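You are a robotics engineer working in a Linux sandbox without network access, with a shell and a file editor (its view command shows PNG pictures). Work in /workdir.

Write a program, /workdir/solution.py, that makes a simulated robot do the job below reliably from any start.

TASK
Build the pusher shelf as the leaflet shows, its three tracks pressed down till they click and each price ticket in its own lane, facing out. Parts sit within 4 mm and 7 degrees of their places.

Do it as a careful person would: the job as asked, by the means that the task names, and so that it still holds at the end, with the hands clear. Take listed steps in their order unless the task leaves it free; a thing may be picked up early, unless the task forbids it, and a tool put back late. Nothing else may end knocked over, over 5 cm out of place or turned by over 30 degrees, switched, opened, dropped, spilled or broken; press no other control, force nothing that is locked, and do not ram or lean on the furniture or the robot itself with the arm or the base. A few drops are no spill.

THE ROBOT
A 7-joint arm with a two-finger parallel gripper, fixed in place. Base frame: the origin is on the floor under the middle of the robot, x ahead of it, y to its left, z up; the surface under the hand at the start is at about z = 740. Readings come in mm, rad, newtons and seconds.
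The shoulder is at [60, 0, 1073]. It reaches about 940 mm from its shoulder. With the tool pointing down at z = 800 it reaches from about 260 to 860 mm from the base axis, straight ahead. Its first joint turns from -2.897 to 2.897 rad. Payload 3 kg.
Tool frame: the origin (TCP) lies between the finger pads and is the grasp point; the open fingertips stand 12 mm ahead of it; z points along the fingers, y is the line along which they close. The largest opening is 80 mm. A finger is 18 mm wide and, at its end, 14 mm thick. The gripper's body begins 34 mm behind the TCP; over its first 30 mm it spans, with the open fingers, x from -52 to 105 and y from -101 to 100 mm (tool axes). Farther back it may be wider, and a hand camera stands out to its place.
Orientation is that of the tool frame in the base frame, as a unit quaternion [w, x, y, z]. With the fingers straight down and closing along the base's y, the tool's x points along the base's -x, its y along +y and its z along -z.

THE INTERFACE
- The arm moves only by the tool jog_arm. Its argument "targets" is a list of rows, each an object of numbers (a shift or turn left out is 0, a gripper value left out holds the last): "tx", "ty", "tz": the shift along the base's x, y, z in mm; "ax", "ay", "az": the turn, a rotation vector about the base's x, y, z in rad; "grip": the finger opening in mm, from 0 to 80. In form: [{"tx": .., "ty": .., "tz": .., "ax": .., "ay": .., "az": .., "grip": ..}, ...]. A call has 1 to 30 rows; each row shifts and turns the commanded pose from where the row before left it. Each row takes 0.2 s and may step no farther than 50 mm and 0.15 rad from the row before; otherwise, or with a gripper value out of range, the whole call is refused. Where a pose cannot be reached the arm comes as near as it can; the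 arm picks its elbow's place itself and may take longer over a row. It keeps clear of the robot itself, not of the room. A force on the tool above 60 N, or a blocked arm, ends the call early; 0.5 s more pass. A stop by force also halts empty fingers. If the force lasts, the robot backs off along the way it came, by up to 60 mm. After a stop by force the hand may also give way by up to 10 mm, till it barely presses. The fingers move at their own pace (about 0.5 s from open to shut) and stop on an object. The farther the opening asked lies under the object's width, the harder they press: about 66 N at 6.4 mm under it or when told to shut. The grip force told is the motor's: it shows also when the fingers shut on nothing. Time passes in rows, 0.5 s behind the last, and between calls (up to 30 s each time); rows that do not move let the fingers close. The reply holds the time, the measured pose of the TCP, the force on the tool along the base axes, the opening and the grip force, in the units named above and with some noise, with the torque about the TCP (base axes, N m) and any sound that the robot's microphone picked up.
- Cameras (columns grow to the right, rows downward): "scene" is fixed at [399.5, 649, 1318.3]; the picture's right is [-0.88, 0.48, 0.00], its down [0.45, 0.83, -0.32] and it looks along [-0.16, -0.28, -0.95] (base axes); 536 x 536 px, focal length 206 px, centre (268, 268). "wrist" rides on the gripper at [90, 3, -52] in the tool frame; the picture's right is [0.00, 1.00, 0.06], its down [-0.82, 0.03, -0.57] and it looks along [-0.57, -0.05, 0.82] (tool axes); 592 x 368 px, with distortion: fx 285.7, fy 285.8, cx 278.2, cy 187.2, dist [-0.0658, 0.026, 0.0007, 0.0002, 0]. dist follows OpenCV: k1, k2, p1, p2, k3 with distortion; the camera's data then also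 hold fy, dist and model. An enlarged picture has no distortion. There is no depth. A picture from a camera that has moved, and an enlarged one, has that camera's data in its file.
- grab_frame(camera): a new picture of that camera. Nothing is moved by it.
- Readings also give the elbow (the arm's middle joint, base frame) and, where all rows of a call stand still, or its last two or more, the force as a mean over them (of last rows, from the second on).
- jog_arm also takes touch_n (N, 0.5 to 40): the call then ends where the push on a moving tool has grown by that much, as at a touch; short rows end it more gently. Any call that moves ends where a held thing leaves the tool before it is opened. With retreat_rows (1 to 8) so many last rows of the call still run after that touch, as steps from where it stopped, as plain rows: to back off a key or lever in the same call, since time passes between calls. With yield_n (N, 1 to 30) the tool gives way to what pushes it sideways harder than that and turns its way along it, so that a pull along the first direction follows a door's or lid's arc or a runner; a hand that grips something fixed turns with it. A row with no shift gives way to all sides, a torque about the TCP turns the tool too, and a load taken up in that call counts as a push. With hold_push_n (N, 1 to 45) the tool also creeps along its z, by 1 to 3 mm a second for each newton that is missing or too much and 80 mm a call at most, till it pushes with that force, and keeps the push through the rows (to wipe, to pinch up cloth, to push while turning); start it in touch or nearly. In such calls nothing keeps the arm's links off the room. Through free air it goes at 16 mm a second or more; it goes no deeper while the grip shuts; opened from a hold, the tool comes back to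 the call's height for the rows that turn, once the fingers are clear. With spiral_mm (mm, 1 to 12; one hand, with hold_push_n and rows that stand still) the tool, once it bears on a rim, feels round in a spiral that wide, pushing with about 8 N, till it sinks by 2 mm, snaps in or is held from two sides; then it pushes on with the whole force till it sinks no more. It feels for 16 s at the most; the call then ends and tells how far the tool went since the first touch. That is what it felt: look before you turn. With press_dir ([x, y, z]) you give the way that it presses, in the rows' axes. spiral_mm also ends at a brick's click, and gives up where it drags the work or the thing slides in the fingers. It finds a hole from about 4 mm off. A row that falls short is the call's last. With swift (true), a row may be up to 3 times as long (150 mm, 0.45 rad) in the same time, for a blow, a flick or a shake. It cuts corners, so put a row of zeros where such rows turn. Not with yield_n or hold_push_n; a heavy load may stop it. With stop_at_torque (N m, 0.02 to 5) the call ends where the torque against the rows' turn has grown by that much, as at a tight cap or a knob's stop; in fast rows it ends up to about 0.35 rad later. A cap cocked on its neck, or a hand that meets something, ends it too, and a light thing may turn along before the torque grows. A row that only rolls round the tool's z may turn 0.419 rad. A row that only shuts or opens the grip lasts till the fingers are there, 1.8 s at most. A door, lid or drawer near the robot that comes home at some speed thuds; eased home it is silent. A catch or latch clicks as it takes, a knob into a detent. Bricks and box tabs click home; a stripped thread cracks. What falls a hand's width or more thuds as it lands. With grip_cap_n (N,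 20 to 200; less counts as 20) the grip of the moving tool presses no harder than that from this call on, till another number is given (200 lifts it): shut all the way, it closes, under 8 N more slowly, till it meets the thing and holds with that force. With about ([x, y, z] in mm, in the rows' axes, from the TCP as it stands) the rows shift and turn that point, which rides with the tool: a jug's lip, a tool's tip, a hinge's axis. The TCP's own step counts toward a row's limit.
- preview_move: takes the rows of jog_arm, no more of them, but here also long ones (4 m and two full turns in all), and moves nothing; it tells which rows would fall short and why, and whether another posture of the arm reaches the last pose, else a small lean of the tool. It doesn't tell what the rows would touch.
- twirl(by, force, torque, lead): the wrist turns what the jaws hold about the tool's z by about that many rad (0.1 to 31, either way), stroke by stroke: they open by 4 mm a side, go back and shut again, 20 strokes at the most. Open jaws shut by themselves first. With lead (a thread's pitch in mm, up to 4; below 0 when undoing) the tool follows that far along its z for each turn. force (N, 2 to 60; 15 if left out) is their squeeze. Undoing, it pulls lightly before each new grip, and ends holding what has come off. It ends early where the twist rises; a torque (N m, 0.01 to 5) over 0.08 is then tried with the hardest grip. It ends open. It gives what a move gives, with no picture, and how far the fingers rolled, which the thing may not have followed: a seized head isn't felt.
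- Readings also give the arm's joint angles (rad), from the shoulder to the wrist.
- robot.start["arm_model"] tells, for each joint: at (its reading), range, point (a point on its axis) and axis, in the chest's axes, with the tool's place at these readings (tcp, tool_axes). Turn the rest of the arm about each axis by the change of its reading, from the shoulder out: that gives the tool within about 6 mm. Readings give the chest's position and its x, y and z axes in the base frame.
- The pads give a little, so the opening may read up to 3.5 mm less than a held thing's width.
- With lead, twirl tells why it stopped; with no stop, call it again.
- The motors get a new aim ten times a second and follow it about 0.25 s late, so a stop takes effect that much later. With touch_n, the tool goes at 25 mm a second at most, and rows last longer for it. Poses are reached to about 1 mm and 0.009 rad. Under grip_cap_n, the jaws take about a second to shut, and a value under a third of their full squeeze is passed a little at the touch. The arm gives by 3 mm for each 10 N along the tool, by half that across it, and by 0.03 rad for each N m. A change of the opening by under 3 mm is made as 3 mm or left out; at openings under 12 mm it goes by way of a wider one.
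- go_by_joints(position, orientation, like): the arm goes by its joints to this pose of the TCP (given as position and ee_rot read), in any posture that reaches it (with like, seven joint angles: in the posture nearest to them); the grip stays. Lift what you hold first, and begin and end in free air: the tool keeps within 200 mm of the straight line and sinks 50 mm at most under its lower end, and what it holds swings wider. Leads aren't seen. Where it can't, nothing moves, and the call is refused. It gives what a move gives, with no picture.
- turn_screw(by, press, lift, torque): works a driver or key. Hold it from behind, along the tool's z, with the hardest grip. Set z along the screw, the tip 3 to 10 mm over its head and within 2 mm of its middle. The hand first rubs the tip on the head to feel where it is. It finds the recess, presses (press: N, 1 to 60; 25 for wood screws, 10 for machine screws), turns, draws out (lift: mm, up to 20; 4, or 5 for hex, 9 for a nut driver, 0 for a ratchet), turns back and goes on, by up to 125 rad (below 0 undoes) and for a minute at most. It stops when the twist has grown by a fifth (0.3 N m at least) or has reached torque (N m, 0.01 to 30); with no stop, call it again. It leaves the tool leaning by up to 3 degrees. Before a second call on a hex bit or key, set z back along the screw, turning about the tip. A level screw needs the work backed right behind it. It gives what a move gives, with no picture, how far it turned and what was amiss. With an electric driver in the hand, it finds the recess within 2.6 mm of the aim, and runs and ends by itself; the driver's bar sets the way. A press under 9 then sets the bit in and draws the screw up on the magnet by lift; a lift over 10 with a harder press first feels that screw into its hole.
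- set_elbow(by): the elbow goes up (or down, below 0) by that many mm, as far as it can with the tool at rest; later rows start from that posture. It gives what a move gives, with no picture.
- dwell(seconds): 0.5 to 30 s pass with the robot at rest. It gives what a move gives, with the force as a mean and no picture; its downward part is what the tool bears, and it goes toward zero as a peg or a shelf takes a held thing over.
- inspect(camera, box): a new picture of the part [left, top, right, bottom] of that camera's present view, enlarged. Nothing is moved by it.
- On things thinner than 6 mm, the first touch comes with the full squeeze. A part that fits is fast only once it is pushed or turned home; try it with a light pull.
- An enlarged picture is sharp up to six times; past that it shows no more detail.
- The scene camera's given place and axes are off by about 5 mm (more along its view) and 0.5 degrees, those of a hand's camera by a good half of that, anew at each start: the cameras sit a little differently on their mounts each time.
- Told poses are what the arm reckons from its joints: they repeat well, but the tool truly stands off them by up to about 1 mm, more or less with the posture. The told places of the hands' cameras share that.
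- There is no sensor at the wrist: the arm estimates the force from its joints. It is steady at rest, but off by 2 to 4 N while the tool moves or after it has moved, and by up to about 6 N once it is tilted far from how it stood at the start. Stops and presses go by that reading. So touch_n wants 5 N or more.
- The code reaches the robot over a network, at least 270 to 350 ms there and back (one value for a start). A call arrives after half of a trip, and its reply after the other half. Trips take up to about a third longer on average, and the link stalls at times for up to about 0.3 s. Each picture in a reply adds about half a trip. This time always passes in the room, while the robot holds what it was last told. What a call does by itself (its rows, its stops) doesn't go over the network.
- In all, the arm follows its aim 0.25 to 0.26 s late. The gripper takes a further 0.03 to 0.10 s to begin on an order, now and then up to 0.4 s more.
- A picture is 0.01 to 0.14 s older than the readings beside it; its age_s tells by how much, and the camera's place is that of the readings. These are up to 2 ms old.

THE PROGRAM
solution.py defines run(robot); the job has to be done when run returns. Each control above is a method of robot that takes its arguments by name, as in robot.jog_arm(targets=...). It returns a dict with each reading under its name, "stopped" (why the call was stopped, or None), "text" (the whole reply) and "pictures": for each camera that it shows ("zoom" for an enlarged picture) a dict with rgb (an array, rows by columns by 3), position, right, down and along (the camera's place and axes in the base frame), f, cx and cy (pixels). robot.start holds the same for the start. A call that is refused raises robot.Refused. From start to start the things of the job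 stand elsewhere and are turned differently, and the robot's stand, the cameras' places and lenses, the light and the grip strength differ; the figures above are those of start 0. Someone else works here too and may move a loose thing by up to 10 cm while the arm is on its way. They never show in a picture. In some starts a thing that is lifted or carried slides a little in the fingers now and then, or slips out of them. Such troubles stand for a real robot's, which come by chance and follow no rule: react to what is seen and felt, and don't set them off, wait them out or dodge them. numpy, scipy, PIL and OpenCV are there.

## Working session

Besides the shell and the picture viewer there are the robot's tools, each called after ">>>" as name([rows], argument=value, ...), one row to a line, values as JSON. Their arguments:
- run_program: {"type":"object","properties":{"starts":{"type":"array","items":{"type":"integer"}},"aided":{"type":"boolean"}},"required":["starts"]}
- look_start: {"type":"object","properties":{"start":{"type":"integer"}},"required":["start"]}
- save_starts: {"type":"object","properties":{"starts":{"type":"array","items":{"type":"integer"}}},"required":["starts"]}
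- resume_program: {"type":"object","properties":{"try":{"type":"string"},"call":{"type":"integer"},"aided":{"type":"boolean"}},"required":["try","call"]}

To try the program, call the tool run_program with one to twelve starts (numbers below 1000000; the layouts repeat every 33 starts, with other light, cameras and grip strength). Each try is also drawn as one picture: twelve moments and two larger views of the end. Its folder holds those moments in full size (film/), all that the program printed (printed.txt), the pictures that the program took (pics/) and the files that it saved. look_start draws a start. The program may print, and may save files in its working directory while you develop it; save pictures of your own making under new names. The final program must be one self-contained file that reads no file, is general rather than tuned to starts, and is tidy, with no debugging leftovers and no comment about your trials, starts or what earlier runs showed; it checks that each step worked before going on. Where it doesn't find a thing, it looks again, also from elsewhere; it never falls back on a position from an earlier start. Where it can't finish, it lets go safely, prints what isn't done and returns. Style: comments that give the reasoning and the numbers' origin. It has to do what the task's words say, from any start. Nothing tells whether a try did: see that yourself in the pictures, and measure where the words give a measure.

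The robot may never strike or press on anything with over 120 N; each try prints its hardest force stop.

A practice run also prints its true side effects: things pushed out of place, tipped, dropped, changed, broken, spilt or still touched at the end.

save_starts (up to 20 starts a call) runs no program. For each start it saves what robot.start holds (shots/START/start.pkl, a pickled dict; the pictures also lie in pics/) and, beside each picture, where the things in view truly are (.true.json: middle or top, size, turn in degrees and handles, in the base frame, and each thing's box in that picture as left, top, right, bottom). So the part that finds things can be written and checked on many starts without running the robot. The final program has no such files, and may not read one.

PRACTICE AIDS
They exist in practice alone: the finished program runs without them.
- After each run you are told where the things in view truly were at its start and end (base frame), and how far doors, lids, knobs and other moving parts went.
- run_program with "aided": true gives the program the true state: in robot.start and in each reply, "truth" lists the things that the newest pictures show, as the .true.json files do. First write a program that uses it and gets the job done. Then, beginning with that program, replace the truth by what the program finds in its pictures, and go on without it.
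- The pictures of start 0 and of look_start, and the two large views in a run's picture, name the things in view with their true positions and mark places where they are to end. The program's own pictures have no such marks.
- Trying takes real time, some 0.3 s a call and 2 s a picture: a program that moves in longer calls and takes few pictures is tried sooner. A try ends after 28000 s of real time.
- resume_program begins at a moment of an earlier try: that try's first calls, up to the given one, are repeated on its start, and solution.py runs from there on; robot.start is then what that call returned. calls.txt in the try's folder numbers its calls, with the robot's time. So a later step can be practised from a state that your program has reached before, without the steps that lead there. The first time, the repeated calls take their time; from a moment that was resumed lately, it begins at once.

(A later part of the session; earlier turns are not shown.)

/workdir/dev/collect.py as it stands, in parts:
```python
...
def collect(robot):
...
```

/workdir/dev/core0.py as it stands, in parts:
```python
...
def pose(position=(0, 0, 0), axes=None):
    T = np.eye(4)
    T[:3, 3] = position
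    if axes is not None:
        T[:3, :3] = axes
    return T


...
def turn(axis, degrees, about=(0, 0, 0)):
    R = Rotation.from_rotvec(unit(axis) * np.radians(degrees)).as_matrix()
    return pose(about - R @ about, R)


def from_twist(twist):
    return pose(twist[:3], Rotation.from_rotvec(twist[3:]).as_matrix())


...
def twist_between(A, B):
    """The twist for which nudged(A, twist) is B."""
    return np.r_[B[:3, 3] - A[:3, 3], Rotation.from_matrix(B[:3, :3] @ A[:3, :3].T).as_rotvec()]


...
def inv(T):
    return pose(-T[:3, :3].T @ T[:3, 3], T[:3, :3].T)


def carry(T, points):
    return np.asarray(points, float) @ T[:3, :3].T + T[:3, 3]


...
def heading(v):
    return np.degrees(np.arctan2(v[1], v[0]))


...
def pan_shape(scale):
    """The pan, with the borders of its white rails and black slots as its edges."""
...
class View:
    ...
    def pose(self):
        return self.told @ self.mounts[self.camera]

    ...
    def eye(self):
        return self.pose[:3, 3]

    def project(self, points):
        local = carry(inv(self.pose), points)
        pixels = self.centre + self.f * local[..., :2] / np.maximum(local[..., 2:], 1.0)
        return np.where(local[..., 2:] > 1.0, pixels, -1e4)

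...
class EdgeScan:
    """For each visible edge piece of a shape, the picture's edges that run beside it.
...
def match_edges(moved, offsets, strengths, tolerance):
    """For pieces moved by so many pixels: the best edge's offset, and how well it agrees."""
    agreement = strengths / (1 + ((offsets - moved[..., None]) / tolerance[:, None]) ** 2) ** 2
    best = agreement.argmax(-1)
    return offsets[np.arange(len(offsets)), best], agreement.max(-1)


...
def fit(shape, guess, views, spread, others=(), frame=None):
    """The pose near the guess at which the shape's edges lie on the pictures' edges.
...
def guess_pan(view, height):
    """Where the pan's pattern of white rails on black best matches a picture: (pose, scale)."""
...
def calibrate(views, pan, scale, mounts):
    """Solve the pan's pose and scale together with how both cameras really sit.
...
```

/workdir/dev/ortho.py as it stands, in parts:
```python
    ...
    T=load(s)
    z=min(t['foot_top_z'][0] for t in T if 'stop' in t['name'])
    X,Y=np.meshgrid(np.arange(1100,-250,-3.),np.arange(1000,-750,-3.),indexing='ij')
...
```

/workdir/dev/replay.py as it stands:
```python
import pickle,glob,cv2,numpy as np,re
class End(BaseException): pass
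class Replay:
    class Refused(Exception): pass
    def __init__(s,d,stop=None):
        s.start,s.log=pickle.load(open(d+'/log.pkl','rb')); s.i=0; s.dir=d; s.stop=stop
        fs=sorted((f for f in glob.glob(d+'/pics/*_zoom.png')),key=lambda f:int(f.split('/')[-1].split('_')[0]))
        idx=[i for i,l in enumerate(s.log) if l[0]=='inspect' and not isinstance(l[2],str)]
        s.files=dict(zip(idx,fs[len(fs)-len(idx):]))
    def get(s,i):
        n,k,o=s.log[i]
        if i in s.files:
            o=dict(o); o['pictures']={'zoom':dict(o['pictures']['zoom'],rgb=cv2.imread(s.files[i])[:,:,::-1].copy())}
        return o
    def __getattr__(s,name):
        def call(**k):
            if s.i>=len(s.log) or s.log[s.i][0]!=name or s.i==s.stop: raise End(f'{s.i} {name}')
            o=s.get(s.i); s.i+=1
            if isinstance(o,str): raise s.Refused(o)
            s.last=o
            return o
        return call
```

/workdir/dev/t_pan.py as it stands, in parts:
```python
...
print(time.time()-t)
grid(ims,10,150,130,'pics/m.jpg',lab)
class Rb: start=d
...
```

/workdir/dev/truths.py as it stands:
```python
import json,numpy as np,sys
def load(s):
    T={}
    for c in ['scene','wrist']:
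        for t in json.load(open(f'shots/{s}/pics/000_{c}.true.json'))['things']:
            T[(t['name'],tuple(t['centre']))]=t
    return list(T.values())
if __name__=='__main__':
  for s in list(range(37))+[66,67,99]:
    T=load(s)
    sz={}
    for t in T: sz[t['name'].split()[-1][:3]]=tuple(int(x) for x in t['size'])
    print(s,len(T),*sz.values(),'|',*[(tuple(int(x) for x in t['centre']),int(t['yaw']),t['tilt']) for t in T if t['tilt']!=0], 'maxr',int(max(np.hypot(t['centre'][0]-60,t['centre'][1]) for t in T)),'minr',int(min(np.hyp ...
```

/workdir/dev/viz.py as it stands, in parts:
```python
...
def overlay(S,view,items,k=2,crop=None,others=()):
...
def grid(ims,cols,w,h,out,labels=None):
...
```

>>> run_program(starts=[2,3,7,9,12,15,16,25,26,27,28,29])

```text
start 2: the program ran to its end; ended at 51 s after 30 calls; force stops 0; side effects: none; picture: runs/008_start2/film.png
truly, at the start (base frame, mm): lane divider middle [616.0, 348.0, 794.0], turned 97.0 degrees; lane divider middle [612.0, 381.0, 794.0], turned 97.0 degrees; lane divider middle [607.0, 414.0, 794.0], turned 97.0 degrees; lane divider middle [603.0, 447.0, 794.0], turned 97.0 degrees; pusher paddle middle [708.0, -255.0, 785.0], turned -89.0 degrees; pusher paddle middle [701.0, -171.0, 785.0], turned -85.0 degrees; pusher paddle middle [694.0, -88.0, 785.0], turned -85.0 degrees; lane stop middle [835.0, -213.0, 780.0], turned -86.0 degrees; lane stop middle [829.0, -130.0, 780.0], turned -86.0 degrees; lane stop middle [823.0, -46.0, 780.0], turned -86.0 degrees; chuck price ticket middle [577.0, -69.0, 773.0], turned 88.0 degrees; round price ticket middle [574.0, -153.0, 773.0], turned -91.0 degrees; lean price ticket middle [572.0, -236.0, 773.0], turned 88.0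 degrees; pusher track middle [597.0, 494.0, 768.0], turned 97.0 degrees; pusher track middle [590.0, 545.0, 768.0], turned 97.0 degrees; pusher track middle [643.0, 680.0, 760.0], turned 98.0 degrees
truly, at the end (base frame, mm): lane divider middle [616.0, 348.0, 794.0], turned 97.0 degrees; lane divider middle [612.0, 381.0, 794.0], turned 97.0 degrees; lane divider middle [607.0, 414.0, 794.0], turned 97.0 degrees; lane divider middle [603.0, 447.0, 794.0], turned 97.0 degrees; pusher paddle middle [708.0, -255.0, 785.0], turned -89.0 degrees; pusher paddle middle [701.0, -171.0, 785.0], turned -85.0 degrees; pusher paddle middle [694.0, -88.0, 785.0], turned -85.0 degrees; lane stop middle [835.0, -213.0, 780.0], turned -86.0 degrees; lane stop middle [829.0, -130.0, 780.0], turned -86.0 degrees; lane stop middle [823.0, -46.0, 780.0], turned -86.0 degrees; chuck price ticket middle [577.0, -69.0, 773.0], turned 88.0 degrees; round price ticket middle [574.0, -153.0, 773.0], turned -91.0 degrees; lean price ticket middle [572.0, -236.0, 773.0], turned 88.0 degrees; pusher track middle [597.0, 494.0, 768.0], turned 97.0 degrees; pusher track middle [590.0, 545.0, 768.0], turned 97.0 degrees; pusher track middle [643.0, 680.0, 760.0], turned 98.0 degrees
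real 34 cpu 3

start 3: the program ran to its end; ended at 56 s after 30 calls; force stops 0; side effects: none; picture: runs/008_start3/film.png
truly, at the start (base frame, mm): lane divider middle [532.0, 370.0, 803.0], turned 103.0 degrees; lane divider middle [524.0, 404.0, 803.0], turned 103.0 degrees; lane divider middle [516.0, 439.0, 803.0], turned 103.0 degrees; lane divider middle [508.0, 474.0, 803.0], turned 103.0 degrees; pusher paddle middle [575.0, -263.0, 793.0], turned -65.0 degrees; pusher paddle middle [536.0, -182.0, 793.0], turned 120.0 degrees; pusher paddle middle [498.0, -100.0, 793.0], turned -61.0 degrees; lane stop middle [637.0, -35.0, 788.0], turned 95.0 degrees; lane stop middle [644.0, -125.0, 788.0], turned 92.0 degrees; lane stop middle [651.0, -215.0, 788.0], turned 95.0 degrees; chuck price ticket middle [794.0, -100.0, 780.0], turned -83.0 degrees; round price ticket middle [805.0, -189.0, 780.0], turned -83.0 degrees; lean price ticket middle [784.0, -10.0, 780.0], turned -83.0 degrees; pusher track middle [430.0, 492.0, 774.0], turned 109.0 degrees; pusher track middle [485.0, 579.0, 774.0], turned 103.0 degrees; pusher track middle [476.0, 699.0, 767.0], turned 102.0 degrees
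truly, at the end (base frame, mm): lane divider middle [532.0, 370.0, 803.0], turned 103.0 degrees; lane divider middle [524.0, 404.0, 803.0], turned 103.0 degrees; lane divider middle [516.0, 439.0, 803.0], turned 103.0 degrees; lane divider middle [508.0, 474.0, 803.0], turned 103.0 degrees; pusher paddle middle [575.0, -263.0, 793.0], turned -65.0 degrees; pusher paddle middle [536.0, -182.0, 793.0], turned 120.0 degrees; pusher paddle middle [498.0, -100.0, 793.0], turned -61.0 degrees; lane stop middle [637.0, -35.0, 788.0], turned 95.0 degrees; lane stop middle [644.0, -125.0, 788.0], turned 92.0 degrees; lane stop middle [651.0, -215.0, 788.0], turned 95.0 degrees; chuck price ticket middle [794.0, -100.0, 780.0], turned -83.0 degrees; round price ticket middle [805.0, -189.0, 780.0], turned -83.0 degrees; lean price ticket middle [784.0, -10.0, 780.0], turned -83.0 degrees; pusher track middle [430.0, 492.0, 774.0], turned 109.0 degrees; pusher track middle [485.0, 579.0, 774.0], turned 103.0 degrees; pusher track middle [476.0, 699.0, 767.0], turned 102.0 degrees
real 34 cpu 3

start 7: the program ran to its end; ended at 52 s after 28 calls; force stops 0; side effects: none; picture: runs/008_start7/film.png
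truly, at the start (base frame, mm): lane divider middle [188.0, 560.0, 788.0], turned 125.0 degrees; lane divider middle [169.0, 588.0, 788.0], turned 125.0 degrees; lane divider middle [149.0, 616.0, 788.0], turned 125.0 degrees; lane divider middle [129.0, 644.0, 788.0], turned 125.0 degrees; pusher paddle middle [584.0, 348.0, 779.0], turned 120.0 degrees; pusher paddle middle [628.0, 273.0, 779.0], turned 120.0 degrees; pusher paddle middle [672.0, 198.0, 779.0], turned 120.0 degrees; lane stop middle [486.0, 228.0, 774.0], turned 125.0 degrees; lane stop middle [536.0, 158.0, 774.0], turned 125.0 degrees; lane stop middle [586.0, 87.0, 774.0], turned 125.0 degrees; chuck price ticket middle [442.0, 122.0, 766.0], turned 128.0 degrees; round price ticket middle [389.0, 191.0, 766.0], turned 128.0 degrees; lean price ticket middle [496.0, 54.0, 766.0], turned -50.0 degrees; pusher track middle [-90.0, 769.0, 748.0], turned -36.0 degrees; pusher track middle [139.0, 732.0, 760.0], turned 99.0 degrees; pusher track middle [39.0, 774.0, 760.0], turned 125.0 degrees
truly, at the end (base frame, mm): lane divider middle [188.0, 560.0, 788.0], turned 125.0 degrees; lane divider middle [169.0, 588.0, 788.0], turned 125.0 degrees; lane divider middle [149.0, 616.0, 788.0], turned 125.0 degrees; lane divider middle [129.0, 644.0, 788.0], turned 125.0 degrees; pusher paddle middle [584.0, 348.0, 779.0], turned 120.0 degrees; pusher paddle middle [628.0, 273.0, 779.0], turned 120.0 degrees; pusher paddle middle [672.0, 198.0, 779.0], turned 120.0 degrees; lane stop middle [486.0, 228.0, 774.0], turned 125.0 degrees; lane stop middle [536.0, 158.0, 774.0], turned 125.0 degrees; lane stop middle [586.0, 87.0, 774.0], turned 125.0 degrees; chuck price ticket middle [442.0, 122.0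, 766.0], turned 128.0 degrees; round price ticket middle [389.0, 191.0, 766.0], turned 128.0 degrees; lean price ticket middle [496.0, 54.0, 766.0], turned -50.0 degrees; pusher track middle [-90.0, 769.0, 748.0], turned -36.0 degrees; pusher track middle [139.0, 732.0, 760.0], turned 99.0 degrees; pusher track middle [39.0, 774.0, 760.0], turned 125.0 degrees
None [ 1.53  0.03 -0.03  1.88 -0.28  1.25 -1.45] [ 1.332  0.038  0.171  1.88  -0.284  1.248 -1.443]
real 34 cpu 3

start 9: the program ran to its end; ended at 51 s after 29 calls; force stops 0; side effects: none; picture: runs/008_start9/film.png
truly, at the start (base frame, mm): lane divider middle [296.0, 567.0, 797.0], turned 146.0 degrees; lane divider middle [268.0, 586.0, 797.0], turned 146.0 degrees; lane divider middle [239.0, 605.0, 797.0], turned 146.0 degrees; lane divider middle [211.0, 624.0, 797.0], turned 146.0 degrees; pusher paddle middle [595.0, 313.0, 788.0], turned 150.0 degrees; pusher paddle middle [672.0, 276.0, 788.0], turned 154.0 degrees; pusher paddle middle [749.0, 238.0, 788.0], turned 154.0 degrees; lane stop middle [517.0, 237.0, 783.0], turned 137.0 degrees; lane stop middle [579.0, 179.0, 783.0], turned 137.0 degrees; lane stop middle [642.0, 121.0, 783.0], turned 137.0 degrees; chuck price ticket middle [481.0, 80.0, 775.0], turned 148.0 degrees; lean price ticket middle [554.0, 35.0, 775.0], turned 148.0 degrees; round price ticket middle [408.0, 126.0, 775.0], turned 145.0 degrees; pusher track middle [171.0, 651.0, 770.0], turned 146.0 degrees; pusher track middle [127.0, 681.0, 770.0], turned 146.0 degrees; pusher track middle [85.0, 757.0, 765.0], turned 146.0 degrees
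truly, at the end (base frame, mm): lane divider middle [296.0, 567.0, 797.0], turned 146.0 degrees; lane divider middle [268.0, 586.0, 797.0], turned 146.0 degrees; lane divider middle [239.0, 605.0, 797.0], turned 146.0 degrees; lane divider middle [211.0, 624.0, 797.0], turned 146.0 degrees; pusher paddle middle [595.0, 313.0, 788.0], turned 150.0 degrees; pusher paddle middle [672.0, 276.0, 788.0], turned 154.0 degrees; pusher paddle middle [749.0, 238.0, 788.0], turned 154.0 degrees; lane stop middle [517.0, 237.0, 783.0], turned 137.0 degrees; lane stop middle [579.0, 179.0, 783.0], turned 137.0 degrees; lane stop middle [642.0, 121.0, 783.0], turned 137.0 degrees; chuck price ticket middle [481.0, 80.0, 775.0], turned 148.0 degrees; lean price ticket middle [554.0, 35.0, 775.0], turned 148.0 degrees; round price ticket middle [408.0, 126.0, 775.0], turned 145.0 degrees; pusher track middle [171.0, 651.0, 770.0], turned 146.0 degrees; pusher track middle [127.0, 681.0, 770.0], turned 146.0 degrees; pusher track middle [85.0, 757.0, 765.0], turned 146.0 degrees
None [ 0.89  0.06 -0.    1.92 -0.    1.51 -0.01] [ 0.724  0.065  0.162  1.913 -0.012  1.515 -0.002]
refused [ 0.15 -1.16  0.77  2.94  0.88  1.1  -0.66] it found no way there; nothing moved
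None [ 1.27  0.02 -0.    1.77 -0.    1.61 -0.01] [ 0.794  0.026  0.48   1.77  -0.01   1.613  0.003]
real 35 cpu 3

start 12: the program ran to its end; ended at 52 s after 30 calls; force stops 0; side effects: none; picture: runs/008_start12/film.png
truly, at the start (base frame, mm): lane divider middle [461.0, 554.0, 790.0], turned 125.0 degrees; lane divider middle [442.0, 580.0, 790.0], turned 125.0 degrees; lane divider middle [423.0, 607.0, 790.0], turned 125.0 degrees; lane divider middle [405.0, 633.0, 790.0], turned 125.0 degrees; pusher paddle middle [558.0, 116.0, 781.0], turned 103.0 degrees; pusher paddle middle [577.0, 37.0, 781.0], turned 104.0 degrees; pusher paddle middle [596.0, -43.0, 781.0], turned -78.0 degrees; lane stop middle [678.0, 151.0, 776.0], turned 114.0 degrees; lane stop middle [711.0, 77.0, 776.0], turned 114.0 degrees; lane stop middle [745.0, 2.0, 776.0], turned 114.0 degrees; chuck price ticket middle [805.0, 117.0, 769.0], turned 117.0 degrees; lean price ticket middle [841.0, 44.0, 769.0], turned 117.0 degrees; round price ticket middle [768.0, 190.0, 769.0], turned 120.0 degrees; pusher track middle [378.0, 671.0, 764.0], turned 125.0 degrees; pusher track middle [408.0, 756.0, 764.0], turned -81.0 degrees; pusher track middle [236.0, 774.0, 757.0], turned 126.0 degrees
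truly, at the end (base frame, mm): lane divider middle [461.0, 554.0, 790.0], turned 125.0 degrees; lane divider middle [442.0, 580.0, 790.0], turned 125.0 degrees; lane divider middle [423.0, 607.0, 790.0], turned 125.0 degrees; lane divider middle [405.0, 633.0, 790.0], turned 125.0 degrees; pusher paddle middle [558.0, 116.0, 781.0], turned 103.0 degrees; pusher paddle middle [577.0, 37.0, 781.0], turned 104.0 degrees; pusher paddle middle [596.0, -43.0, 781.0], turned -78.0 degrees; lane stop middle [678.0, 151.0, 776.0], turned 114.0 degrees; lane stop middle [711.0, 77.0, 776.0], turned 114.0 degrees; lane stop middle [745.0, 2.0, 776.0], turned 114.0 degrees; chuck price ticket middle [805.0, 117.0, 769.0], turned 117.0 degrees; lean price ticket middle [841.0, 44.0, 769.0], turned 117.0 degrees; round price ticket middle [768.0, 190.0, 769.0], turned 120.0 degrees; pusher track middle [378.0, 671.0, 764.0], turned 125.0 degrees; pusher track middle [408.0, 756.0, 764.0], turned -81.0 degrees; pusher track middle [236.0, 774.0, 757.0], turned 126.0 degrees
real 33 cpu 3

start 15: the program ran to its end; ended at 48 s after 28 calls; force stops 0; side effects: none; picture: runs/008_start15/film.png
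truly, at the start (base frame, mm): lane divider middle [326.0, 444.0, 787.0], turned 125.0 degrees; lane divider middle [304.0, 474.0, 787.0], turned 125.0 degrees; lane divider middle [283.0, 505.0, 787.0], turned 125.0 degrees; lane divider middle [262.0, 535.0, 787.0], turned 125.0 degrees; pusher paddle middle [553.0, 42.0, 777.0], turned 129.0 degrees; pusher paddle middle [612.0, -31.0, 777.0], turned 132.0 degrees; pusher paddle middle [670.0, -104.0, 777.0], turned 129.0 degrees; lane stop middle [624.0, 169.0, 772.0], turned 124.0 degrees; lane stop middle [676.0, 91.0, 772.0], turned 124.0 degrees; lane stop middle [728.0, 14.0, 772.0], turned 124.0 degrees; chuck price ticket middle [556.0, -99.0, 764.0], turned 142.0 degrees; round price ticket middle [483.0, -41.0, 764.0], turned -38.0 degrees; lean price ticket middle [410.0, 17.0, 764.0], turned -38.0 degrees; pusher track middle [271.0, 679.0, 758.0], turned -67.0 degrees; pusher track middle [461.0, 518.0, 745.0], turned -149.0 degrees; pusher track middle [44.0, 690.0, 745.0], turned -42.0 degrees
truly, at the end (base frame, mm): lane divider middle [326.0, 444.0, 787.0], turned 125.0 degrees; lane divider middle [304.0, 474.0, 787.0], turned 125.0 degrees; lane divider middle [283.0, 505.0, 787.0], turned 125.0 degrees; lane divider middle [262.0, 535.0, 787.0], turned 125.0 degrees; pusher paddle middle [553.0, 42.0, 777.0], turned 129.0 degrees; pusher paddle middle [612.0, -31.0, 777.0], turned 132.0 degrees; pusher paddle middle [670.0, -104.0, 777.0], turned 129.0 degrees; lane stop middle [624.0, 169.0, 772.0], turned 124.0 degrees; lane stop middle [676.0, 91.0, 772.0], turned 124.0 degrees; lane stop middle [728.0, 14.0, 772.0], turned 124.0 degrees; chuck price ticket middle [556.0, -99.0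, 764.0], turned 142.0 degrees; round price ticket middle [483.0, -41.0, 764.0], turned -38.0 degrees; lean price ticket middle [410.0, 17.0, 764.0], turned -38.0 degrees; pusher track middle [271.0, 679.0, 758.0], turned -67.0 degrees; pusher track middle [461.0, 518.0, 745.0], turned -149.0 degrees; pusher track middle [44.0, 690.0, 745.0], turned -42.0 degrees
None [ 1.09 -0.05  0.    1.86 -0.    1.6   0.  ] [ 0.841 -0.052  0.243  1.857  0.007  1.599 -0.005]
None [ 1.25 -0.1  -0.03  2.04 -0.28  1.22 -1.44] [ 1.089 -0.105  0.129  2.044 -0.264  1.22  -1.456]
real 32 cpu 3

start 16: the program ran to its end; ended at 50 s after 28 calls; force stops 0; side effects: none; picture: runs/008_start16/film.png
truly, at the start (base frame, mm): lane divider middle [402.0, 472.0, 801.0], turned -91.0 degrees; lane divider middle [403.0, 509.0, 801.0], turned 89.0 degrees; lane divider middle [404.0, 546.0, 801.0], turned 89.0 degrees; lane divider middle [404.0, 584.0, 801.0], turned 89.0 degrees; pusher paddle middle [562.0, 5.0, 791.0], turned 93.0 degrees; pusher paddle middle [576.0, -89.0, 791.0], turned 98.0 degrees; pusher paddle middle [589.0, -182.0, 791.0], turned 98.0 degrees; lane stop middle [503.0, -181.0, 785.0], turned -67.0 degrees; lane stop middle [466.0, -94.0, 785.0], turned -67.0 degrees; lane stop middle [428.0, -7.0, 785.0], turned -66.0 degrees; chuck price ticket middle [681.0, -34.0, 777.0], turned 109.0 degrees; lean price ticket middle [648.0, 55.0, 777.0], turned -69.0 degrees; round price ticket middle [714.0, -122.0, 777.0], turned 111.0 degrees; pusher track middle [405.0, 637.0, 771.0], turned 89.0 degrees; pusher track middle [407.0, 696.0, 771.0], turned 89.0 degrees; pusher track middle [451.0, 779.0, 769.0], turned -116.0 degrees
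truly, at the end (base frame, mm): lane divider middle [402.0, 472.0, 801.0], turned -91.0 degrees; lane divider middle [403.0, 509.0, 801.0], turned 89.0 degrees; lane divider middle [404.0, 546.0, 801.0], turned 89.0 degrees; lane divider middle [404.0, 584.0, 801.0], turned 89.0 degrees; pusher paddle middle [562.0, 5.0, 791.0], turned 93.0 degrees; pusher paddle middle [576.0, -89.0, 791.0], turned 98.0 degrees; pusher paddle middle [589.0, -182.0, 791.0], turned 98.0 degrees; lane stop middle [503.0, -181.0, 785.0], turned -67.0 degrees; lane stop middle [466.0, -94.0, 785.0], turned -67.0 degrees; lane stop middle [428.0, -7.0, 785.0], turned -66.0 degrees; chuck price ticket middle [681.0, -34.0, 777.0], turned 109.0 degrees; lean price ticket middle [648.0, 55.0, 777.0], turned -69.0 degrees; round price ticket middle [714.0, -122.0, 777.0], turned 111.0 degrees; pusher track middle [405.0, 637.0, 771.0], turned 89.0 degrees; pusher track middle [407.0, 696.0, 771.0], turned 89.0 degrees; pusher track middle [451.0, 779.0, 769.0], turned -116.0 degrees
None [ 0.35 -0.06 -0.    2.16  0.    1.05 -1.77] [ 0.541 -0.063 -0.185  2.157 -0.01   1.049 -1.752]
None [-0.19 -0.04 -0.    1.85 -0.    1.6  -0.01] [-0.028 -0.047 -0.161  1.855 -0.005  1.593 -0.003]
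None [ 1.09  0.05 -0.03  1.87 -0.28  1.25 -1.46] [ 0.845  0.049  0.222  1.866 -0.288  1.248 -1.443]
real 31 cpu 3

start 25: the program ran to its end; ended at 53 s after 30 calls; force stops 0; side effects: none; picture: runs/008_start25/film.png
truly, at the start (base frame, mm): lane divider middle [675.0, 181.0, 793.0], turned 83.0 degrees; lane divider middle [679.0, 216.0, 793.0], turned 83.0 degrees; lane divider middle [683.0, 252.0, 793.0], turned 83.0 degrees; lane divider middle [687.0, 287.0, 793.0], turned 83.0 degrees; pusher paddle middle [473.0, -139.0, 783.0], turned 79.0 degrees; pusher paddle middle [456.0, -228.0, 783.0], turned 79.0 degrees; pusher paddle middle [439.0, -317.0, 783.0], turned 79.0 degrees; lane stop middle [600.0, -265.0, 778.0], turned 76.0 degrees; lane stop middle [579.0, -353.0, 778.0], turned 76.0 degrees; lane stop middle [558.0, -440.0, 778.0], turned 76.0 degrees; chuck price ticket middle [734.0, -329.0, 770.0], turned 53.0 degrees; round price ticket middle [680.0, -402.0, 770.0], turned -127.0 degrees; lean price ticket middle [788.0, -257.0, 770.0], turned -125.0 degrees; pusher track middle [694.0, 338.0, 764.0], turned 83.0 degrees; pusher track middle [700.0, 394.0, 764.0], turned 83.0 degrees; pusher track middle [765.0, 533.0, 751.0], turned -117.0 degrees
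truly, at the end (base frame, mm): lane divider middle [675.0, 181.0, 793.0], turned 83.0 degrees; lane divider middle [679.0, 216.0, 793.0], turned 83.0 degrees; lane divider middle [683.0, 252.0, 793.0], turned 83.0 degrees; lane divider middle [687.0, 287.0, 793.0], turned 83.0 degrees; pusher paddle middle [473.0, -139.0, 783.0], turned 79.0 degrees; pusher paddle middle [456.0, -228.0, 783.0], turned 79.0 degrees; pusher paddle middle [439.0, -317.0, 783.0], turned 79.0 degrees; lane stop middle [600.0, -265.0, 778.0], turned 76.0 degrees; lane stop middle [579.0, -353.0, 778.0], turned 76.0 degrees; lane stop middle [558.0, -440.0, 778.0], turned 76.0 degrees; chuck price ticket middle [734.0, -329.0, 770.0], turned 53.0 degrees; round price ticket middle [680.0, -402.0, 770.0], turned -127.0 degrees; lean price ticket middle [788.0, -257.0, 770.0], turned -125.0 degrees; pusher track middle [694.0, 338.0, 764.0], turned 83.0 degrees; pusher track middle [700.0, 394.0, 764.0], turned 83.0 degrees; pusher track middle [765.0, 533.0, 751.0], turned -117.0 degrees
real 33 cpu 3

start 26: the program ran to its end; ended at 50 s after 28 calls; force stops 0; side effects: none; picture: runs/008_start26/film.png
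truly, at the start (base frame, mm): lane divider middle [239.0, 480.0, 799.0], turned 128.0 degrees; lane divider middle [216.0, 509.0, 799.0], turned 128.0 degrees; lane divider middle [193.0, 539.0, 799.0], turned 128.0 degrees; lane divider middle [169.0, 568.0, 799.0], turned 128.0 degrees; pusher paddle middle [595.0, 206.0, 788.0], turned 146.0 degrees; pusher paddle middle [673.0, 153.0, 788.0], turned -28.0 degrees; pusher paddle middle [751.0, 100.0, 788.0], turned 146.0 degrees; lane stop middle [461.0, 139.0, 783.0], turned 124.0 degrees; lane stop middle [514.0, 61.0, 783.0], turned 124.0 degrees; lane stop middle [567.0, -17.0, 783.0], turned 124.0 degrees; chuck price ticket middle [434.0, -34.0, 775.0], turned 120.0 degrees; lean price ticket middle [387.0, 48.0, 775.0], turned -60.0 degrees; round price ticket middle [481.0, -116.0, 775.0], turned -60.0 degrees; pusher track middle [125.0, 715.0, 769.0], turned 115.0 degrees; pusher track middle [204.0, 678.0, 769.0], turned -65.0 degrees; pusher track middle [17.0, 777.0, 755.0], turned 115.0 degrees
truly, at the end (base frame, mm): lane divider middle [239.0, 480.0, 799.0], turned 128.0 degrees; lane divider middle [216.0, 509.0, 799.0], turned 128.0 degrees; lane divider middle [193.0, 539.0, 799.0], turned 128.0 degrees; lane divider middle [169.0, 568.0, 799.0], turned 128.0 degrees; pusher paddle middle [595.0, 206.0, 788.0], turned 146.0 degrees; pusher paddle middle [673.0, 153.0, 788.0], turned -28.0 degrees; pusher paddle middle [751.0, 100.0, 788.0], turned 146.0 degrees; lane stop middle [461.0, 139.0, 783.0], turned 124.0 degrees; lane stop middle [514.0, 61.0, 783.0], turned 124.0 degrees; lane stop middle [567.0, -17.0, 783.0], turned 124.0 degrees; chuck price ticket middle [434.0, -34.0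, 775.0], turned 120.0 degrees; lean price ticket middle [387.0, 48.0, 775.0], turned -60.0 degrees; round price ticket middle [481.0, -116.0, 775.0], turned -60.0 degrees; pusher track middle [125.0, 715.0, 769.0], turned 115.0 degrees; pusher track middle [204.0, 678.0, 769.0], turned -65.0 degrees; pusher track middle [17.0, 777.0, 755.0], turned 115.0 degrees
None [0.85 0.03 0.   1.96 0.   1.51 0.01] [ 1.052  0.024 -0.202  1.958  0.005  1.51   0.003]
None [ 1.24 -0.02  0.    1.81  0.    1.61  0.01] [ 0.925 -0.017  0.309  1.812  0.003  1.609  0.005]
real 34 cpu 3

start 27: the program ran to its end; ended at 53 s after 30 calls; force stops 0; side effects: none; picture: runs/008_start27/film.png
truly, at the start (base frame, mm): lane divider middle [435.0, 608.0, 790.0], turned 130.0 degrees; lane divider middle [413.0, 633.0, 790.0], turned 130.0 degrees; lane divider middle [392.0, 658.0, 790.0], turned 130.0 degrees; lane divider middle [371.0, 683.0, 790.0], turned 130.0 degrees; pusher paddle middle [725.0, 39.0, 781.0], turned -41.0 degrees; pusher paddle middle [663.0, 94.0, 781.0], turned -41.0 degrees; pusher paddle middle [601.0, 148.0, 781.0], turned -47.0 degrees; lane stop middle [824.0, 80.0, 777.0], turned -49.0 degrees; lane stop middle [770.0, 143.0, 777.0], turned -49.0 degrees; lane stop middle [716.0, 205.0, 777.0], turned -49.0 degrees; chuck price ticket middle [517.0, 78.0, 769.0], turned 130.0 degrees; lean price ticket middle [571.0, 15.0, 769.0], turned 130.0 degrees; round price ticket middle [464.0, 142.0, 769.0], turned 130.0 degrees; pusher track middle [340.0, 719.0, 764.0], turned 130.0 degrees; pusher track middle [307.0, 758.0, 764.0], turned 130.0 degrees; pusher track middle [280.0, 853.0, 758.0], turned 130.0 degrees
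truly, at the end (base frame, mm): lane divider middle [435.0, 608.0, 790.0], turned 130.0 degrees; lane divider middle [413.0, 633.0, 790.0], turned 130.0 degrees; lane divider middle [392.0, 658.0, 790.0], turned 130.0 degrees; lane divider middle [371.0, 683.0, 790.0], turned 130.0 degrees; pusher paddle middle [725.0, 39.0, 781.0], turned -41.0 degrees; pusher paddle middle [663.0, 94.0, 781.0], turned -41.0 degrees; pusher paddle middle [601.0, 148.0, 781.0], turned -47.0 degrees; lane stop middle [824.0, 80.0, 777.0], turned -49.0 degrees; lane stop middle [770.0, 143.0, 777.0], turned -49.0 degrees; lane stop middle [716.0, 205.0, 777.0], turned -49.0 degrees; chuck price ticket middle [517.0, 78.0, 769.0], turned 130.0 degrees; lean price ticket middle [571.0, 15.0, 769.0], turned 130.0 degrees; round price ticket middle [464.0, 142.0, 769.0], turned 130.0 degrees; pusher track middle [340.0, 719.0, 764.0], turned 130.0 degrees; pusher track middle [307.0, 758.0, 764.0], turned 130.0 degrees; pusher track middle [280.0, 853.0, 758.0], turned 130.0 degrees
real 35 cpu 3

start 28: the program ran to its end; ended at 51 s after 30 calls; force stops 0; side effects: none; picture: runs/008_start28/film.png
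truly, at the start (base frame, mm): lane divider middle [636.0, 349.0, 802.0], turned 101.0 degrees; lane divider middle [629.0, 385.0, 802.0], turned 101.0 degrees; lane divider middle [622.0, 421.0, 802.0], turned 101.0 degrees; lane divider middle [616.0, 457.0, 802.0], turned 101.0 degrees; pusher paddle middle [678.0, -46.0, 792.0], turned 92.0 degrees; pusher paddle middle [682.0, -138.0, 792.0], turned 89.0 degrees; pusher paddle middle [687.0, -230.0, 792.0], turned 93.0 degrees; lane stop middle [606.0, -107.0, 787.0], turned 95.0 degrees; lane stop middle [614.0, -199.0, 787.0], turned 95.0 degrees; lane stop middle [622.0, -291.0, 787.0], turned 95.0 degrees; chuck price ticket middle [796.0, -178.0, 779.0], turned 97.0 degrees; lean price ticket middle [807.0, -269.0, 779.0], turned 95.0 degrees; round price ticket middle [784.0, -87.0, 779.0], turned 97.0 degrees; pusher track middle [799.0, 323.0, 760.0], turned -168.0 degrees; pusher track middle [595.0, 564.0, 773.0], turned 101.0 degrees; pusher track middle [619.0, 686.0, 760.0], turned -78.0 degrees
truly, at the end (base frame, mm): lane divider middle [636.0, 349.0, 802.0], turned 101.0 degrees; lane divider middle [629.0, 385.0, 802.0], turned 101.0 degrees; lane divider middle [622.0, 421.0, 802.0], turned 101.0 degrees; lane divider middle [616.0, 457.0, 802.0], turned 101.0 degrees; pusher paddle middle [678.0, -46.0, 792.0], turned 92.0 degrees; pusher paddle middle [682.0, -138.0, 792.0], turned 89.0 degrees; pusher paddle middle [687.0, -230.0, 792.0], turned 93.0 degrees; lane stop middle [606.0, -107.0, 787.0], turned 95.0 degrees; lane stop middle [614.0, -199.0, 787.0], turned 95.0 degrees; lane stop middle [622.0, -291.0, 787.0], turned 95.0 degrees; chuck price ticket middle [796.0, -178.0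, 779.0], turned 97.0 degrees; lean price ticket middle [807.0, -269.0, 779.0], turned 95.0 degrees; round price ticket middle [784.0, -87.0, 779.0], turned 97.0 degrees; pusher track middle [799.0, 323.0, 760.0], turned -168.0 degrees; pusher track middle [595.0, 564.0, 773.0], turned 101.0 degrees; pusher track middle [619.0, 686.0, 760.0], turned -78.0 degrees
real 34 cpu 3

start 29: the program ran to its end; ended at 53 s after 30 calls; force stops 0; side effects: none; picture: runs/008_start29/film.png
truly, at the start (base frame, mm): lane divider middle [349.0, 632.0, 792.0], turned 131.0 degrees; lane divider middle [327.0, 658.0, 792.0], turned 131.0 degrees; lane divider middle [305.0, 683.0, 792.0], turned 131.0 degrees; lane divider middle [283.0, 708.0, 792.0], turned 131.0 degrees; pusher paddle middle [655.0, 394.0, 783.0], turned 143.0 degrees; pusher paddle middle [722.0, 343.0, 783.0], turned 149.0 degrees; pusher paddle middle [790.0, 293.0, 783.0], turned 139.0 degrees; lane stop middle [567.0, 56.0, 778.0], turned -58.0 degrees; lane stop middle [523.0, 128.0, 778.0], turned -58.0 degrees; lane stop middle [478.0, 200.0, 778.0], turned -58.0 degrees; chuck price ticket middle [665.0, 241.0, 771.0], turned -34.0 degrees; round price ticket middle [595.0, 288.0, 771.0], turned 146.0 degrees; lean price ticket middle [735.0, 194.0, 771.0], turned 146.0 degrees; pusher track middle [251.0, 744.0, 765.0], turned 131.0 degrees; pusher track middle [162.0, 745.0, 765.0], turned 136.0 degrees; pusher track middle [24.0, 783.0, 754.0], turned -39.0 degrees
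truly, at the end (base frame, mm): lane divider middle [349.0, 632.0, 792.0], turned 131.0 degrees; lane divider middle [327.0, 658.0, 792.0], turned 131.0 degrees; lane divider middle [305.0, 683.0, 792.0], turned 131.0 degrees; lane divider middle [283.0, 708.0, 792.0], turned 131.0 degrees; pusher paddle middle [655.0, 394.0, 783.0], turned 143.0 degrees; pusher paddle middle [722.0, 343.0, 783.0], turned 149.0 degrees; pusher paddle middle [790.0, 293.0, 783.0], turned 139.0 degrees; lane stop middle [567.0, 56.0, 778.0], turned -58.0 degrees; lane stop middle [523.0, 128.0, 778.0], turned -58.0 degrees; lane stop middle [478.0, 200.0, 778.0], turned -58.0 degrees; chuck price ticket middle [665.0, 241.0, 771.0], turned -34.0 degrees; round price ticket middle [595.0, 288.0, 771.0], turned 146.0 degrees; lean price ticket middle [735.0, 194.0, 771.0], turned 146.0 degrees; pusher track middle [251.0, 744.0, 765.0], turned 131.0 degrees; pusher track middle [162.0, 745.0, 765.0], turned 136.0 degrees; pusher track middle [24.0, 783.0, 754.0], turned -39.0 degrees
None [ 0.89 -0.06  0.    2.2   0.    0.48 -0.  ] [ 0.724 -0.061  0.169  2.204  0.017  0.471 -0.016]
real 35 cpu 3
```

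```bash
cd /workdir; cat > dev/t_cal.py <<'E'
import sys,pickle,time,glob; sys.path.insert(0,'dev')
import core0 as S
from core0 import *
from viz import *
from replay import *
from truths import load
exec(open('dev/collect.py').read().replace("print(","(lambda *a:0)("))
np.set_printoptions(precision=2,suppress=True,linewidth=170)
ims=[];lab=[]
for s in [2,3,7,9,12,15,16,25,26,27,28,29]:
    arm,pan,scale,views,leaf,sv,sc=collect(Replay(f'runs/008_start{s}'))
    views=[v for v in views if v]
    t=time.time()
    _,pan,scale=guess_pan(views[0],765)
    pan,scale=calibrate(views,pan,scale,arm.mounts)
    T=load(s); L=[t['size'][1] for t in T if 'div' in t['name']][0]; z=np.mean([t['foot_top_z'][0] for t in T if 'track' not in t['name']])
    print(s,pan[:3,3],round(heading(pan[:,0]),1),round(scale*210,1),L,round(pan[2,3]-z,1),[round(float(fit(pan_shape(scale),pan,[v],(.3,.3,.3,.01,.01,.01)).quality),2) for v in views],twist_between(np.eye(4),arm.mounts['wrist'])*[1,1,1,57,57,57],round(time.time()-t,1))
    pickle.dump(dict(mounts=arm.mounts,pan=pan,scale=scale,views=views,leaf=leaf,sv=sv,sc=sc,first=arm.first_view),open(f'dev/data{s}.pkl','wb'))
    if leaf: ims.append(overlay(S,leaf,[],k=1)[20:300,100:500]); lab.append(s)
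grid(ims,4,400,280,'pics/m.jpg',lab)
E
python3 dev/t_cal.py
```

```text
2 [626.04 144.09 766.23] -97.3 198.6 199.0 15.2 [0.85, 0.78, 0.62, 0.78, 0.8, 0.64, 0.62] [ 1.   -1.99 -0.12 -0.44 -0.1  -0.28] 2.7
3 [594.   181.55 771.95] -80.7 214.3 214.0 15.9 [0.97, 0.96, 0.69, 0.97, 0.89, 0.83, 0.81] [-1.92 -2.71  0.42  0.01 -0.15  0.03] 2.6
7 [340.61 424.39 759.01] -62.1 204.4 207.0 16.0 [0.78, 0.73, 0.72, 0.74, 0.97, 0.98] [ 2.96  0.68 -2.54  0.03 -0.08 -0.42] 2.4
9 [368.01 383.3  767.51] -41.7 203.6 204.0 14.5 [0.93, 0.95, 0.94, 0.86, 0.95, 0.96] [-6.88 -0.3  -0.61  0.38 -0.22 -0.07] 2.6
12 [571.59 377.67 761.7 ] -61.8 195.9 194.0 14.0 [0.91, 0.91, 0.67, 0.9, 0.83, 0.7, 0.69] [-1.17 -2.93 -2.42 -0.2  -0.17 -0.22] 2.6
15 [414.74 290.55 756.2 ] -54.7 223.0 222.0 16.5 [0.93, 0.93, 0.93, 0.84, 0.78, 0.79] [-4.71 -2.3   1.66  0.11 -0.3  -0.04] 2.5
16 [499.62 254.55 769.42] -77.0 224.4 225.0 17.4 [0.86, 0.79, 0.79, 0.79, 0.98, 0.98] [-0.87  1.37  2.36 -0.22  0.18 -0.06] 2.4
25 [727.71 -23.55 762.06] -91.7 216.5 215.0 16.1 [0.84, 0.94, 0.65, 0.94, 0.85, 0.64, 0.65] [ 0.25 -3.18  3.28 -0.11  0.17  0.36] 2.5
26 [373.13 351.51 766.3 ] -54.4 224.4 225.0 16.3 [0.87, 0.86, 0.77, 0.78, 0.96, 0.96] [-1.38  0.1   3.53  0.01 -0.03 -0.07] 2.5
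27 [528.71 380.04 763.26] -4.0 196.2 197.0 15.6 [0.88, 0.73, 0.75, 0.81, 0.89, 0.7, 0.7] [-1.75  1.01 -1.92  0.06 -0.27  0.12] 2.5
28 [654.85 169.44 770.76] -78.9 216.4 219.0 16.1 [0.96, 0.95, 0.76, 0.96, 0.86, 0.83, 0.83] [-3.07  0.54  0.66 -0.23 -0.43  0.02] 2.5
29 [413.17 456.8  763.27] -48.4 202.3 201.0 14.6 [0.95, 0.95, 0.73, 0.95, 0.87, 0.72, 0.71] [-1.31  0.28 -0.42 -0.21 -0.02 -0.09] 2.4
```

View /workdir/pics/m.jpg

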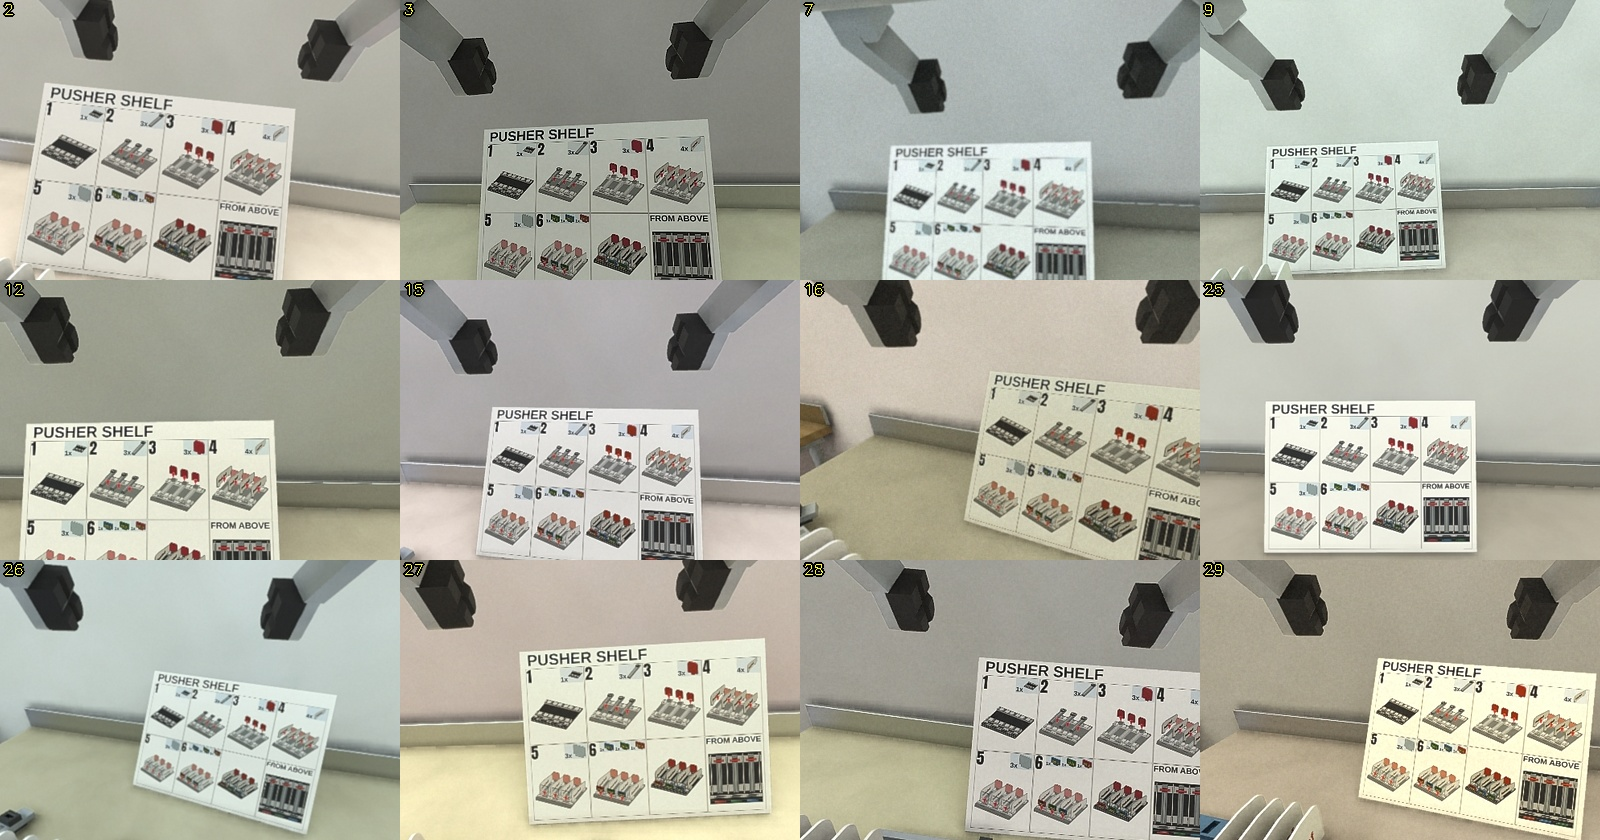

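```bash
cd /workdir; cat > dev/t_cal2.py <<'E'
import sys,pickle,time,glob; sys.path.insert(0,'dev')
import core0 as S
from core0 import *
from truths import load
np.set_printoptions(precision=2,suppress=True,linewidth=190)
for s in [2,3,7,9,12,15,16,25,26,27,28,29]:
    D=pickle.load(open(f'dev/data{s}.pkl','rb')); mounts=D['mounts']; pan=D['pan']; scale=D['scale']
    views=[v for v in D['views'] if v.camera=='wrist']
    shape=pan_shape(scale); pairs=[]
    for view in views:
        seen = fit(shape, pan, [view], (2,2,2,.2,.2,.3)); scan = EdgeScan(shape, seen.pose, view, 0); still = np.zeros(len(scan.middle))
        offsets, agreement = match_edges(still, scan.offsets, scan.strengths, still + 2)
        pairs.append((view, carry(inv(seen.pose), scan.middle) / scale, scan.pixel + offsets[:, None] * scan.across, scan.across, 2 * np.sqrt(agreement * scan.weight)))
    T=load(s); L=[t['size'][1] for t in T if 'div' in t['name']][0]; z=np.mean([t['foot_top_z'][0] for t in T if 'track' not in t['name']])
    out=[]
    for mode in range(3):
        sg=np.array([[1e-6]*4,[.02,1e-6,1e-6,1e-6],[.02,.02,.02,.02]][mode])
        def res(x):
            mounts['wrist']=from_twist(x[5:11]); T=pose(x[:3])@turn(Z,x[3]); sl=x[15:].reshape(-1,3)
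            return np.concatenate([w*np.sum((v.centre+(v.project(carry(T,x[4]*P*(1+x[14],1,1))+l)-v.centre)*(1+x[11])+v.f*x[12:14]-p)*n,1) for (v,P,p,n,w),l in zip(pairs,sl)]+[x[5:11]/np.repeat([2.5,.004],3),x[11:15]/sg,sl.ravel()/.25])
        o=least_squares(res,np.r_[pan[:3,3],heading(pan[:,0]),scale,np.zeros(10+3*len(views))],x_scale='jac'); x=o.x
        out.append(f'c{o.cost:4.0f} ds{(x[4]*210/L-1)*100:5.2f} dz{x[2]-z-15*L/210:5.2f}'+(f' {x[11:12 if mode==1 else 15]*100}' if mode else '')+(f' {x[5:8]}' if mode==1 else ''))
    print(s,*out,sep=' | ')
E
python3 dev/t_cal2.py
```

```text
2 | c 166 ds-0.22 dz 1.06 | c 166 ds-0.37 dz 1.02 [0.18] [ 0.96 -2.1  -0.13] | c 160 ds 0.19 dz 1.07 [-0.23  0.27 -0.31 -0.29]
3 | c  36 ds 0.38 dz 0.66 | c  35 ds 0.19 dz 0.57 [0.23] [-1.88 -2.78 -0.49] | c  35 ds 0.21 dz 0.61 [ 0.2   0.05 -0.04  0.03]
7 | c 204 ds-1.94 dz 1.31 | c 204 ds-1.97 dz 1.31 [0.04] [2.94 0.23 0.22] | c 191 ds-2.07 dz 1.13 [ 0.27  0.23  0.17 -0.4 ]
9 | c  52 ds-0.44 dz 0.03 | c  52 ds-0.59 dz-0.01 [0.18] [-6.62 -0.57  0.13] | c  50 ds-1.38 dz-0.26 [ 0.96  0.16  0.6  -0.04]
12 | c  99 ds 0.48 dz 0.20 | c  97 ds-0.16 dz 0.01 [0.73] [-1.48 -3.65 -0.63] | c  96 ds 0.08 dz 0.03 [ 0.54  0.18 -0.18 -0.07]
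15 | c  61 ds 1.04 dz 0.47 | c  61 ds 0.90 dz 0.44 [0.16] [-4.59 -2.1  -0.64] | c  60 ds 0.70 dz 0.28 [ 0.39  0.09  0.2  -0.09]
16 | c 141 ds 0.34 dz 1.28 | c 141 ds-0.04 dz 1.16 [0.44] [-0.76  1.06  0.04] | c 137 ds 0.28 dz 1.13 [ 0.18  0.16 -0.13 -0.19]
25 | c  90 ds 1.62 dz 0.39 | c  88 ds 1.06 dz 0.18 [0.63] [ 0.01 -3.68 -0.17] | c  88 ds 1.18 dz 0.19 [ 0.54 -0.06 -0.08 -0.05]
26 | c 124 ds 0.66 dz 0.05 | c 123 ds 0.02 dz-0.11 [0.71] [-1.5  -0.41  0.01] | c 119 ds 0.41 dz-0.20 [ 0.41  0.1  -0.03 -0.22]
27 | c 133 ds-0.93 dz 1.54 | c 133 ds-0.81 dz 1.55 [-0.13] [-1.6   1.03  0.1 ] | c 131 ds-0.72 dz 1.55 [-0.16 -0.01  0.04 -0.18]
28 | c  54 ds-1.01 dz 0.39 | c  53 ds-1.42 dz 0.22 [0.49] [-2.98  0.18  0.01] | c  52 ds-1.06 dz 0.32 [ 0.14  0.11 -0.29 -0.02]
29 | c  54 ds 0.55 dz 0.21 | c  53 ds 0.01 dz 0.04 [0.62] [-1.24 -0.19 -0.01] | c  52 ds 0.48 dz 0.14 [ 0.16  0.17 -0.38  0.02]
```

```bash
cd /workdir; sed -i "s/views=\[v for v in D\['views'\] if v.camera=='wrist'\]/views=[v for v in D['views'] if v.camera=='wrist']+[D['sv'][0],D['sv'][3]]/; s/(2,2,2,.2,.2,.3)/(4,4,4,.2,.2,.3)/" dev/t_cal2.py; python3 dev/t_cal2.py
```

```text
2 | c 229 ds 0.03 dz 0.84 | c 229 ds 0.04 dz 0.77 [0.12] [ 1.04 -1.7  -1.28] | c 219 ds 0.18 dz 0.71 [ 0.02  0.18 -0.11 -0.33]
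3 | c  62 ds 0.29 dz 0.70 | c  61 ds 0.32 dz 0.52 [0.28] [-1.82 -2.71 -1.06] | c  61 ds 0.32 dz 0.49 [0.33 0.08 0.04 0.01]
7 | c 295 ds 0.17 dz 0.13 | c 294 ds 0.13 dz 0.48 [-0.44] [ 3.7   1.53 -5.68] | c 273 ds 0.30 dz 0.39 [-0.52 -0.03 -0.05 -0.46]
9 | c  68 ds-0.11 dz-0.03 | c  68 ds-0.10 dz-0.11 [0.11] [-6.48 -0.29 -1.44] | c  66 ds-0.08 dz-0.37 [ 0.31  0.09  0.3  -0.07]
12 | c 148 ds 0.29 dz 0.14 | c 146 ds 0.34 dz-0.18 [0.56] [-1.48 -3.39 -1.77] | c 144 ds 0.39 dz-0.22 [ 0.55  0.1  -0.02 -0.11]
15 | c  90 ds 0.33 dz 0.82 | c  90 ds 0.36 dz 0.57 [0.29] [-4.63 -2.58  0.97] | c  87 ds 0.38 dz 0.16 [ 0.55  0.08  0.3  -0.1 ]
16 | c 205 ds 0.12 dz 1.32 | c 205 ds 0.14 dz 1.08 [0.28] [-0.35  1.33  0.04] | c 198 ds 0.22 dz 0.93 [ 0.31  0.16  0.03 -0.24]
25 | c 152 ds 0.20 dz 0.75 | c 149 ds 0.29 dz 0.23 [0.69] [ 0.23 -3.58  2.62] | c 148 ds 0.33 dz 0.16 [ 0.74  0.01  0.06 -0.09]
26 | c 179 ds 0.29 dz 0.06 | c 178 ds 0.33 dz-0.36 [0.51] [-1.32 -0.28 -0.21] | c 169 ds 0.39 dz-0.58 [ 0.59 -0.04  0.28 -0.28]
27 | c 183 ds-0.10 dz 1.38 | c 182 ds-0.12 dz 1.52 [-0.32] [-2.64  1.66 -1.98] | c 179 ds-0.04 dz 1.54 [-0.49 -0.03 -0.24 -0.18]
28 | c  68 ds-0.15 dz-0.00 | c  68 ds-0.14 dz-0.05 [0.07] [-2.96  0.62 -3.27] | c  67 ds-0.12 dz-0.00 [-0.05  0.14 -0.22 -0.02]
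29 | c  81 ds 0.38 dz-0.06 | c  80 ds 0.43 dz-0.36 [0.49] [-0.24  0.23 -0.87] | c  79 ds 0.43 dz-0.29 [ 0.35  0.04 -0.23 -0.01]
```

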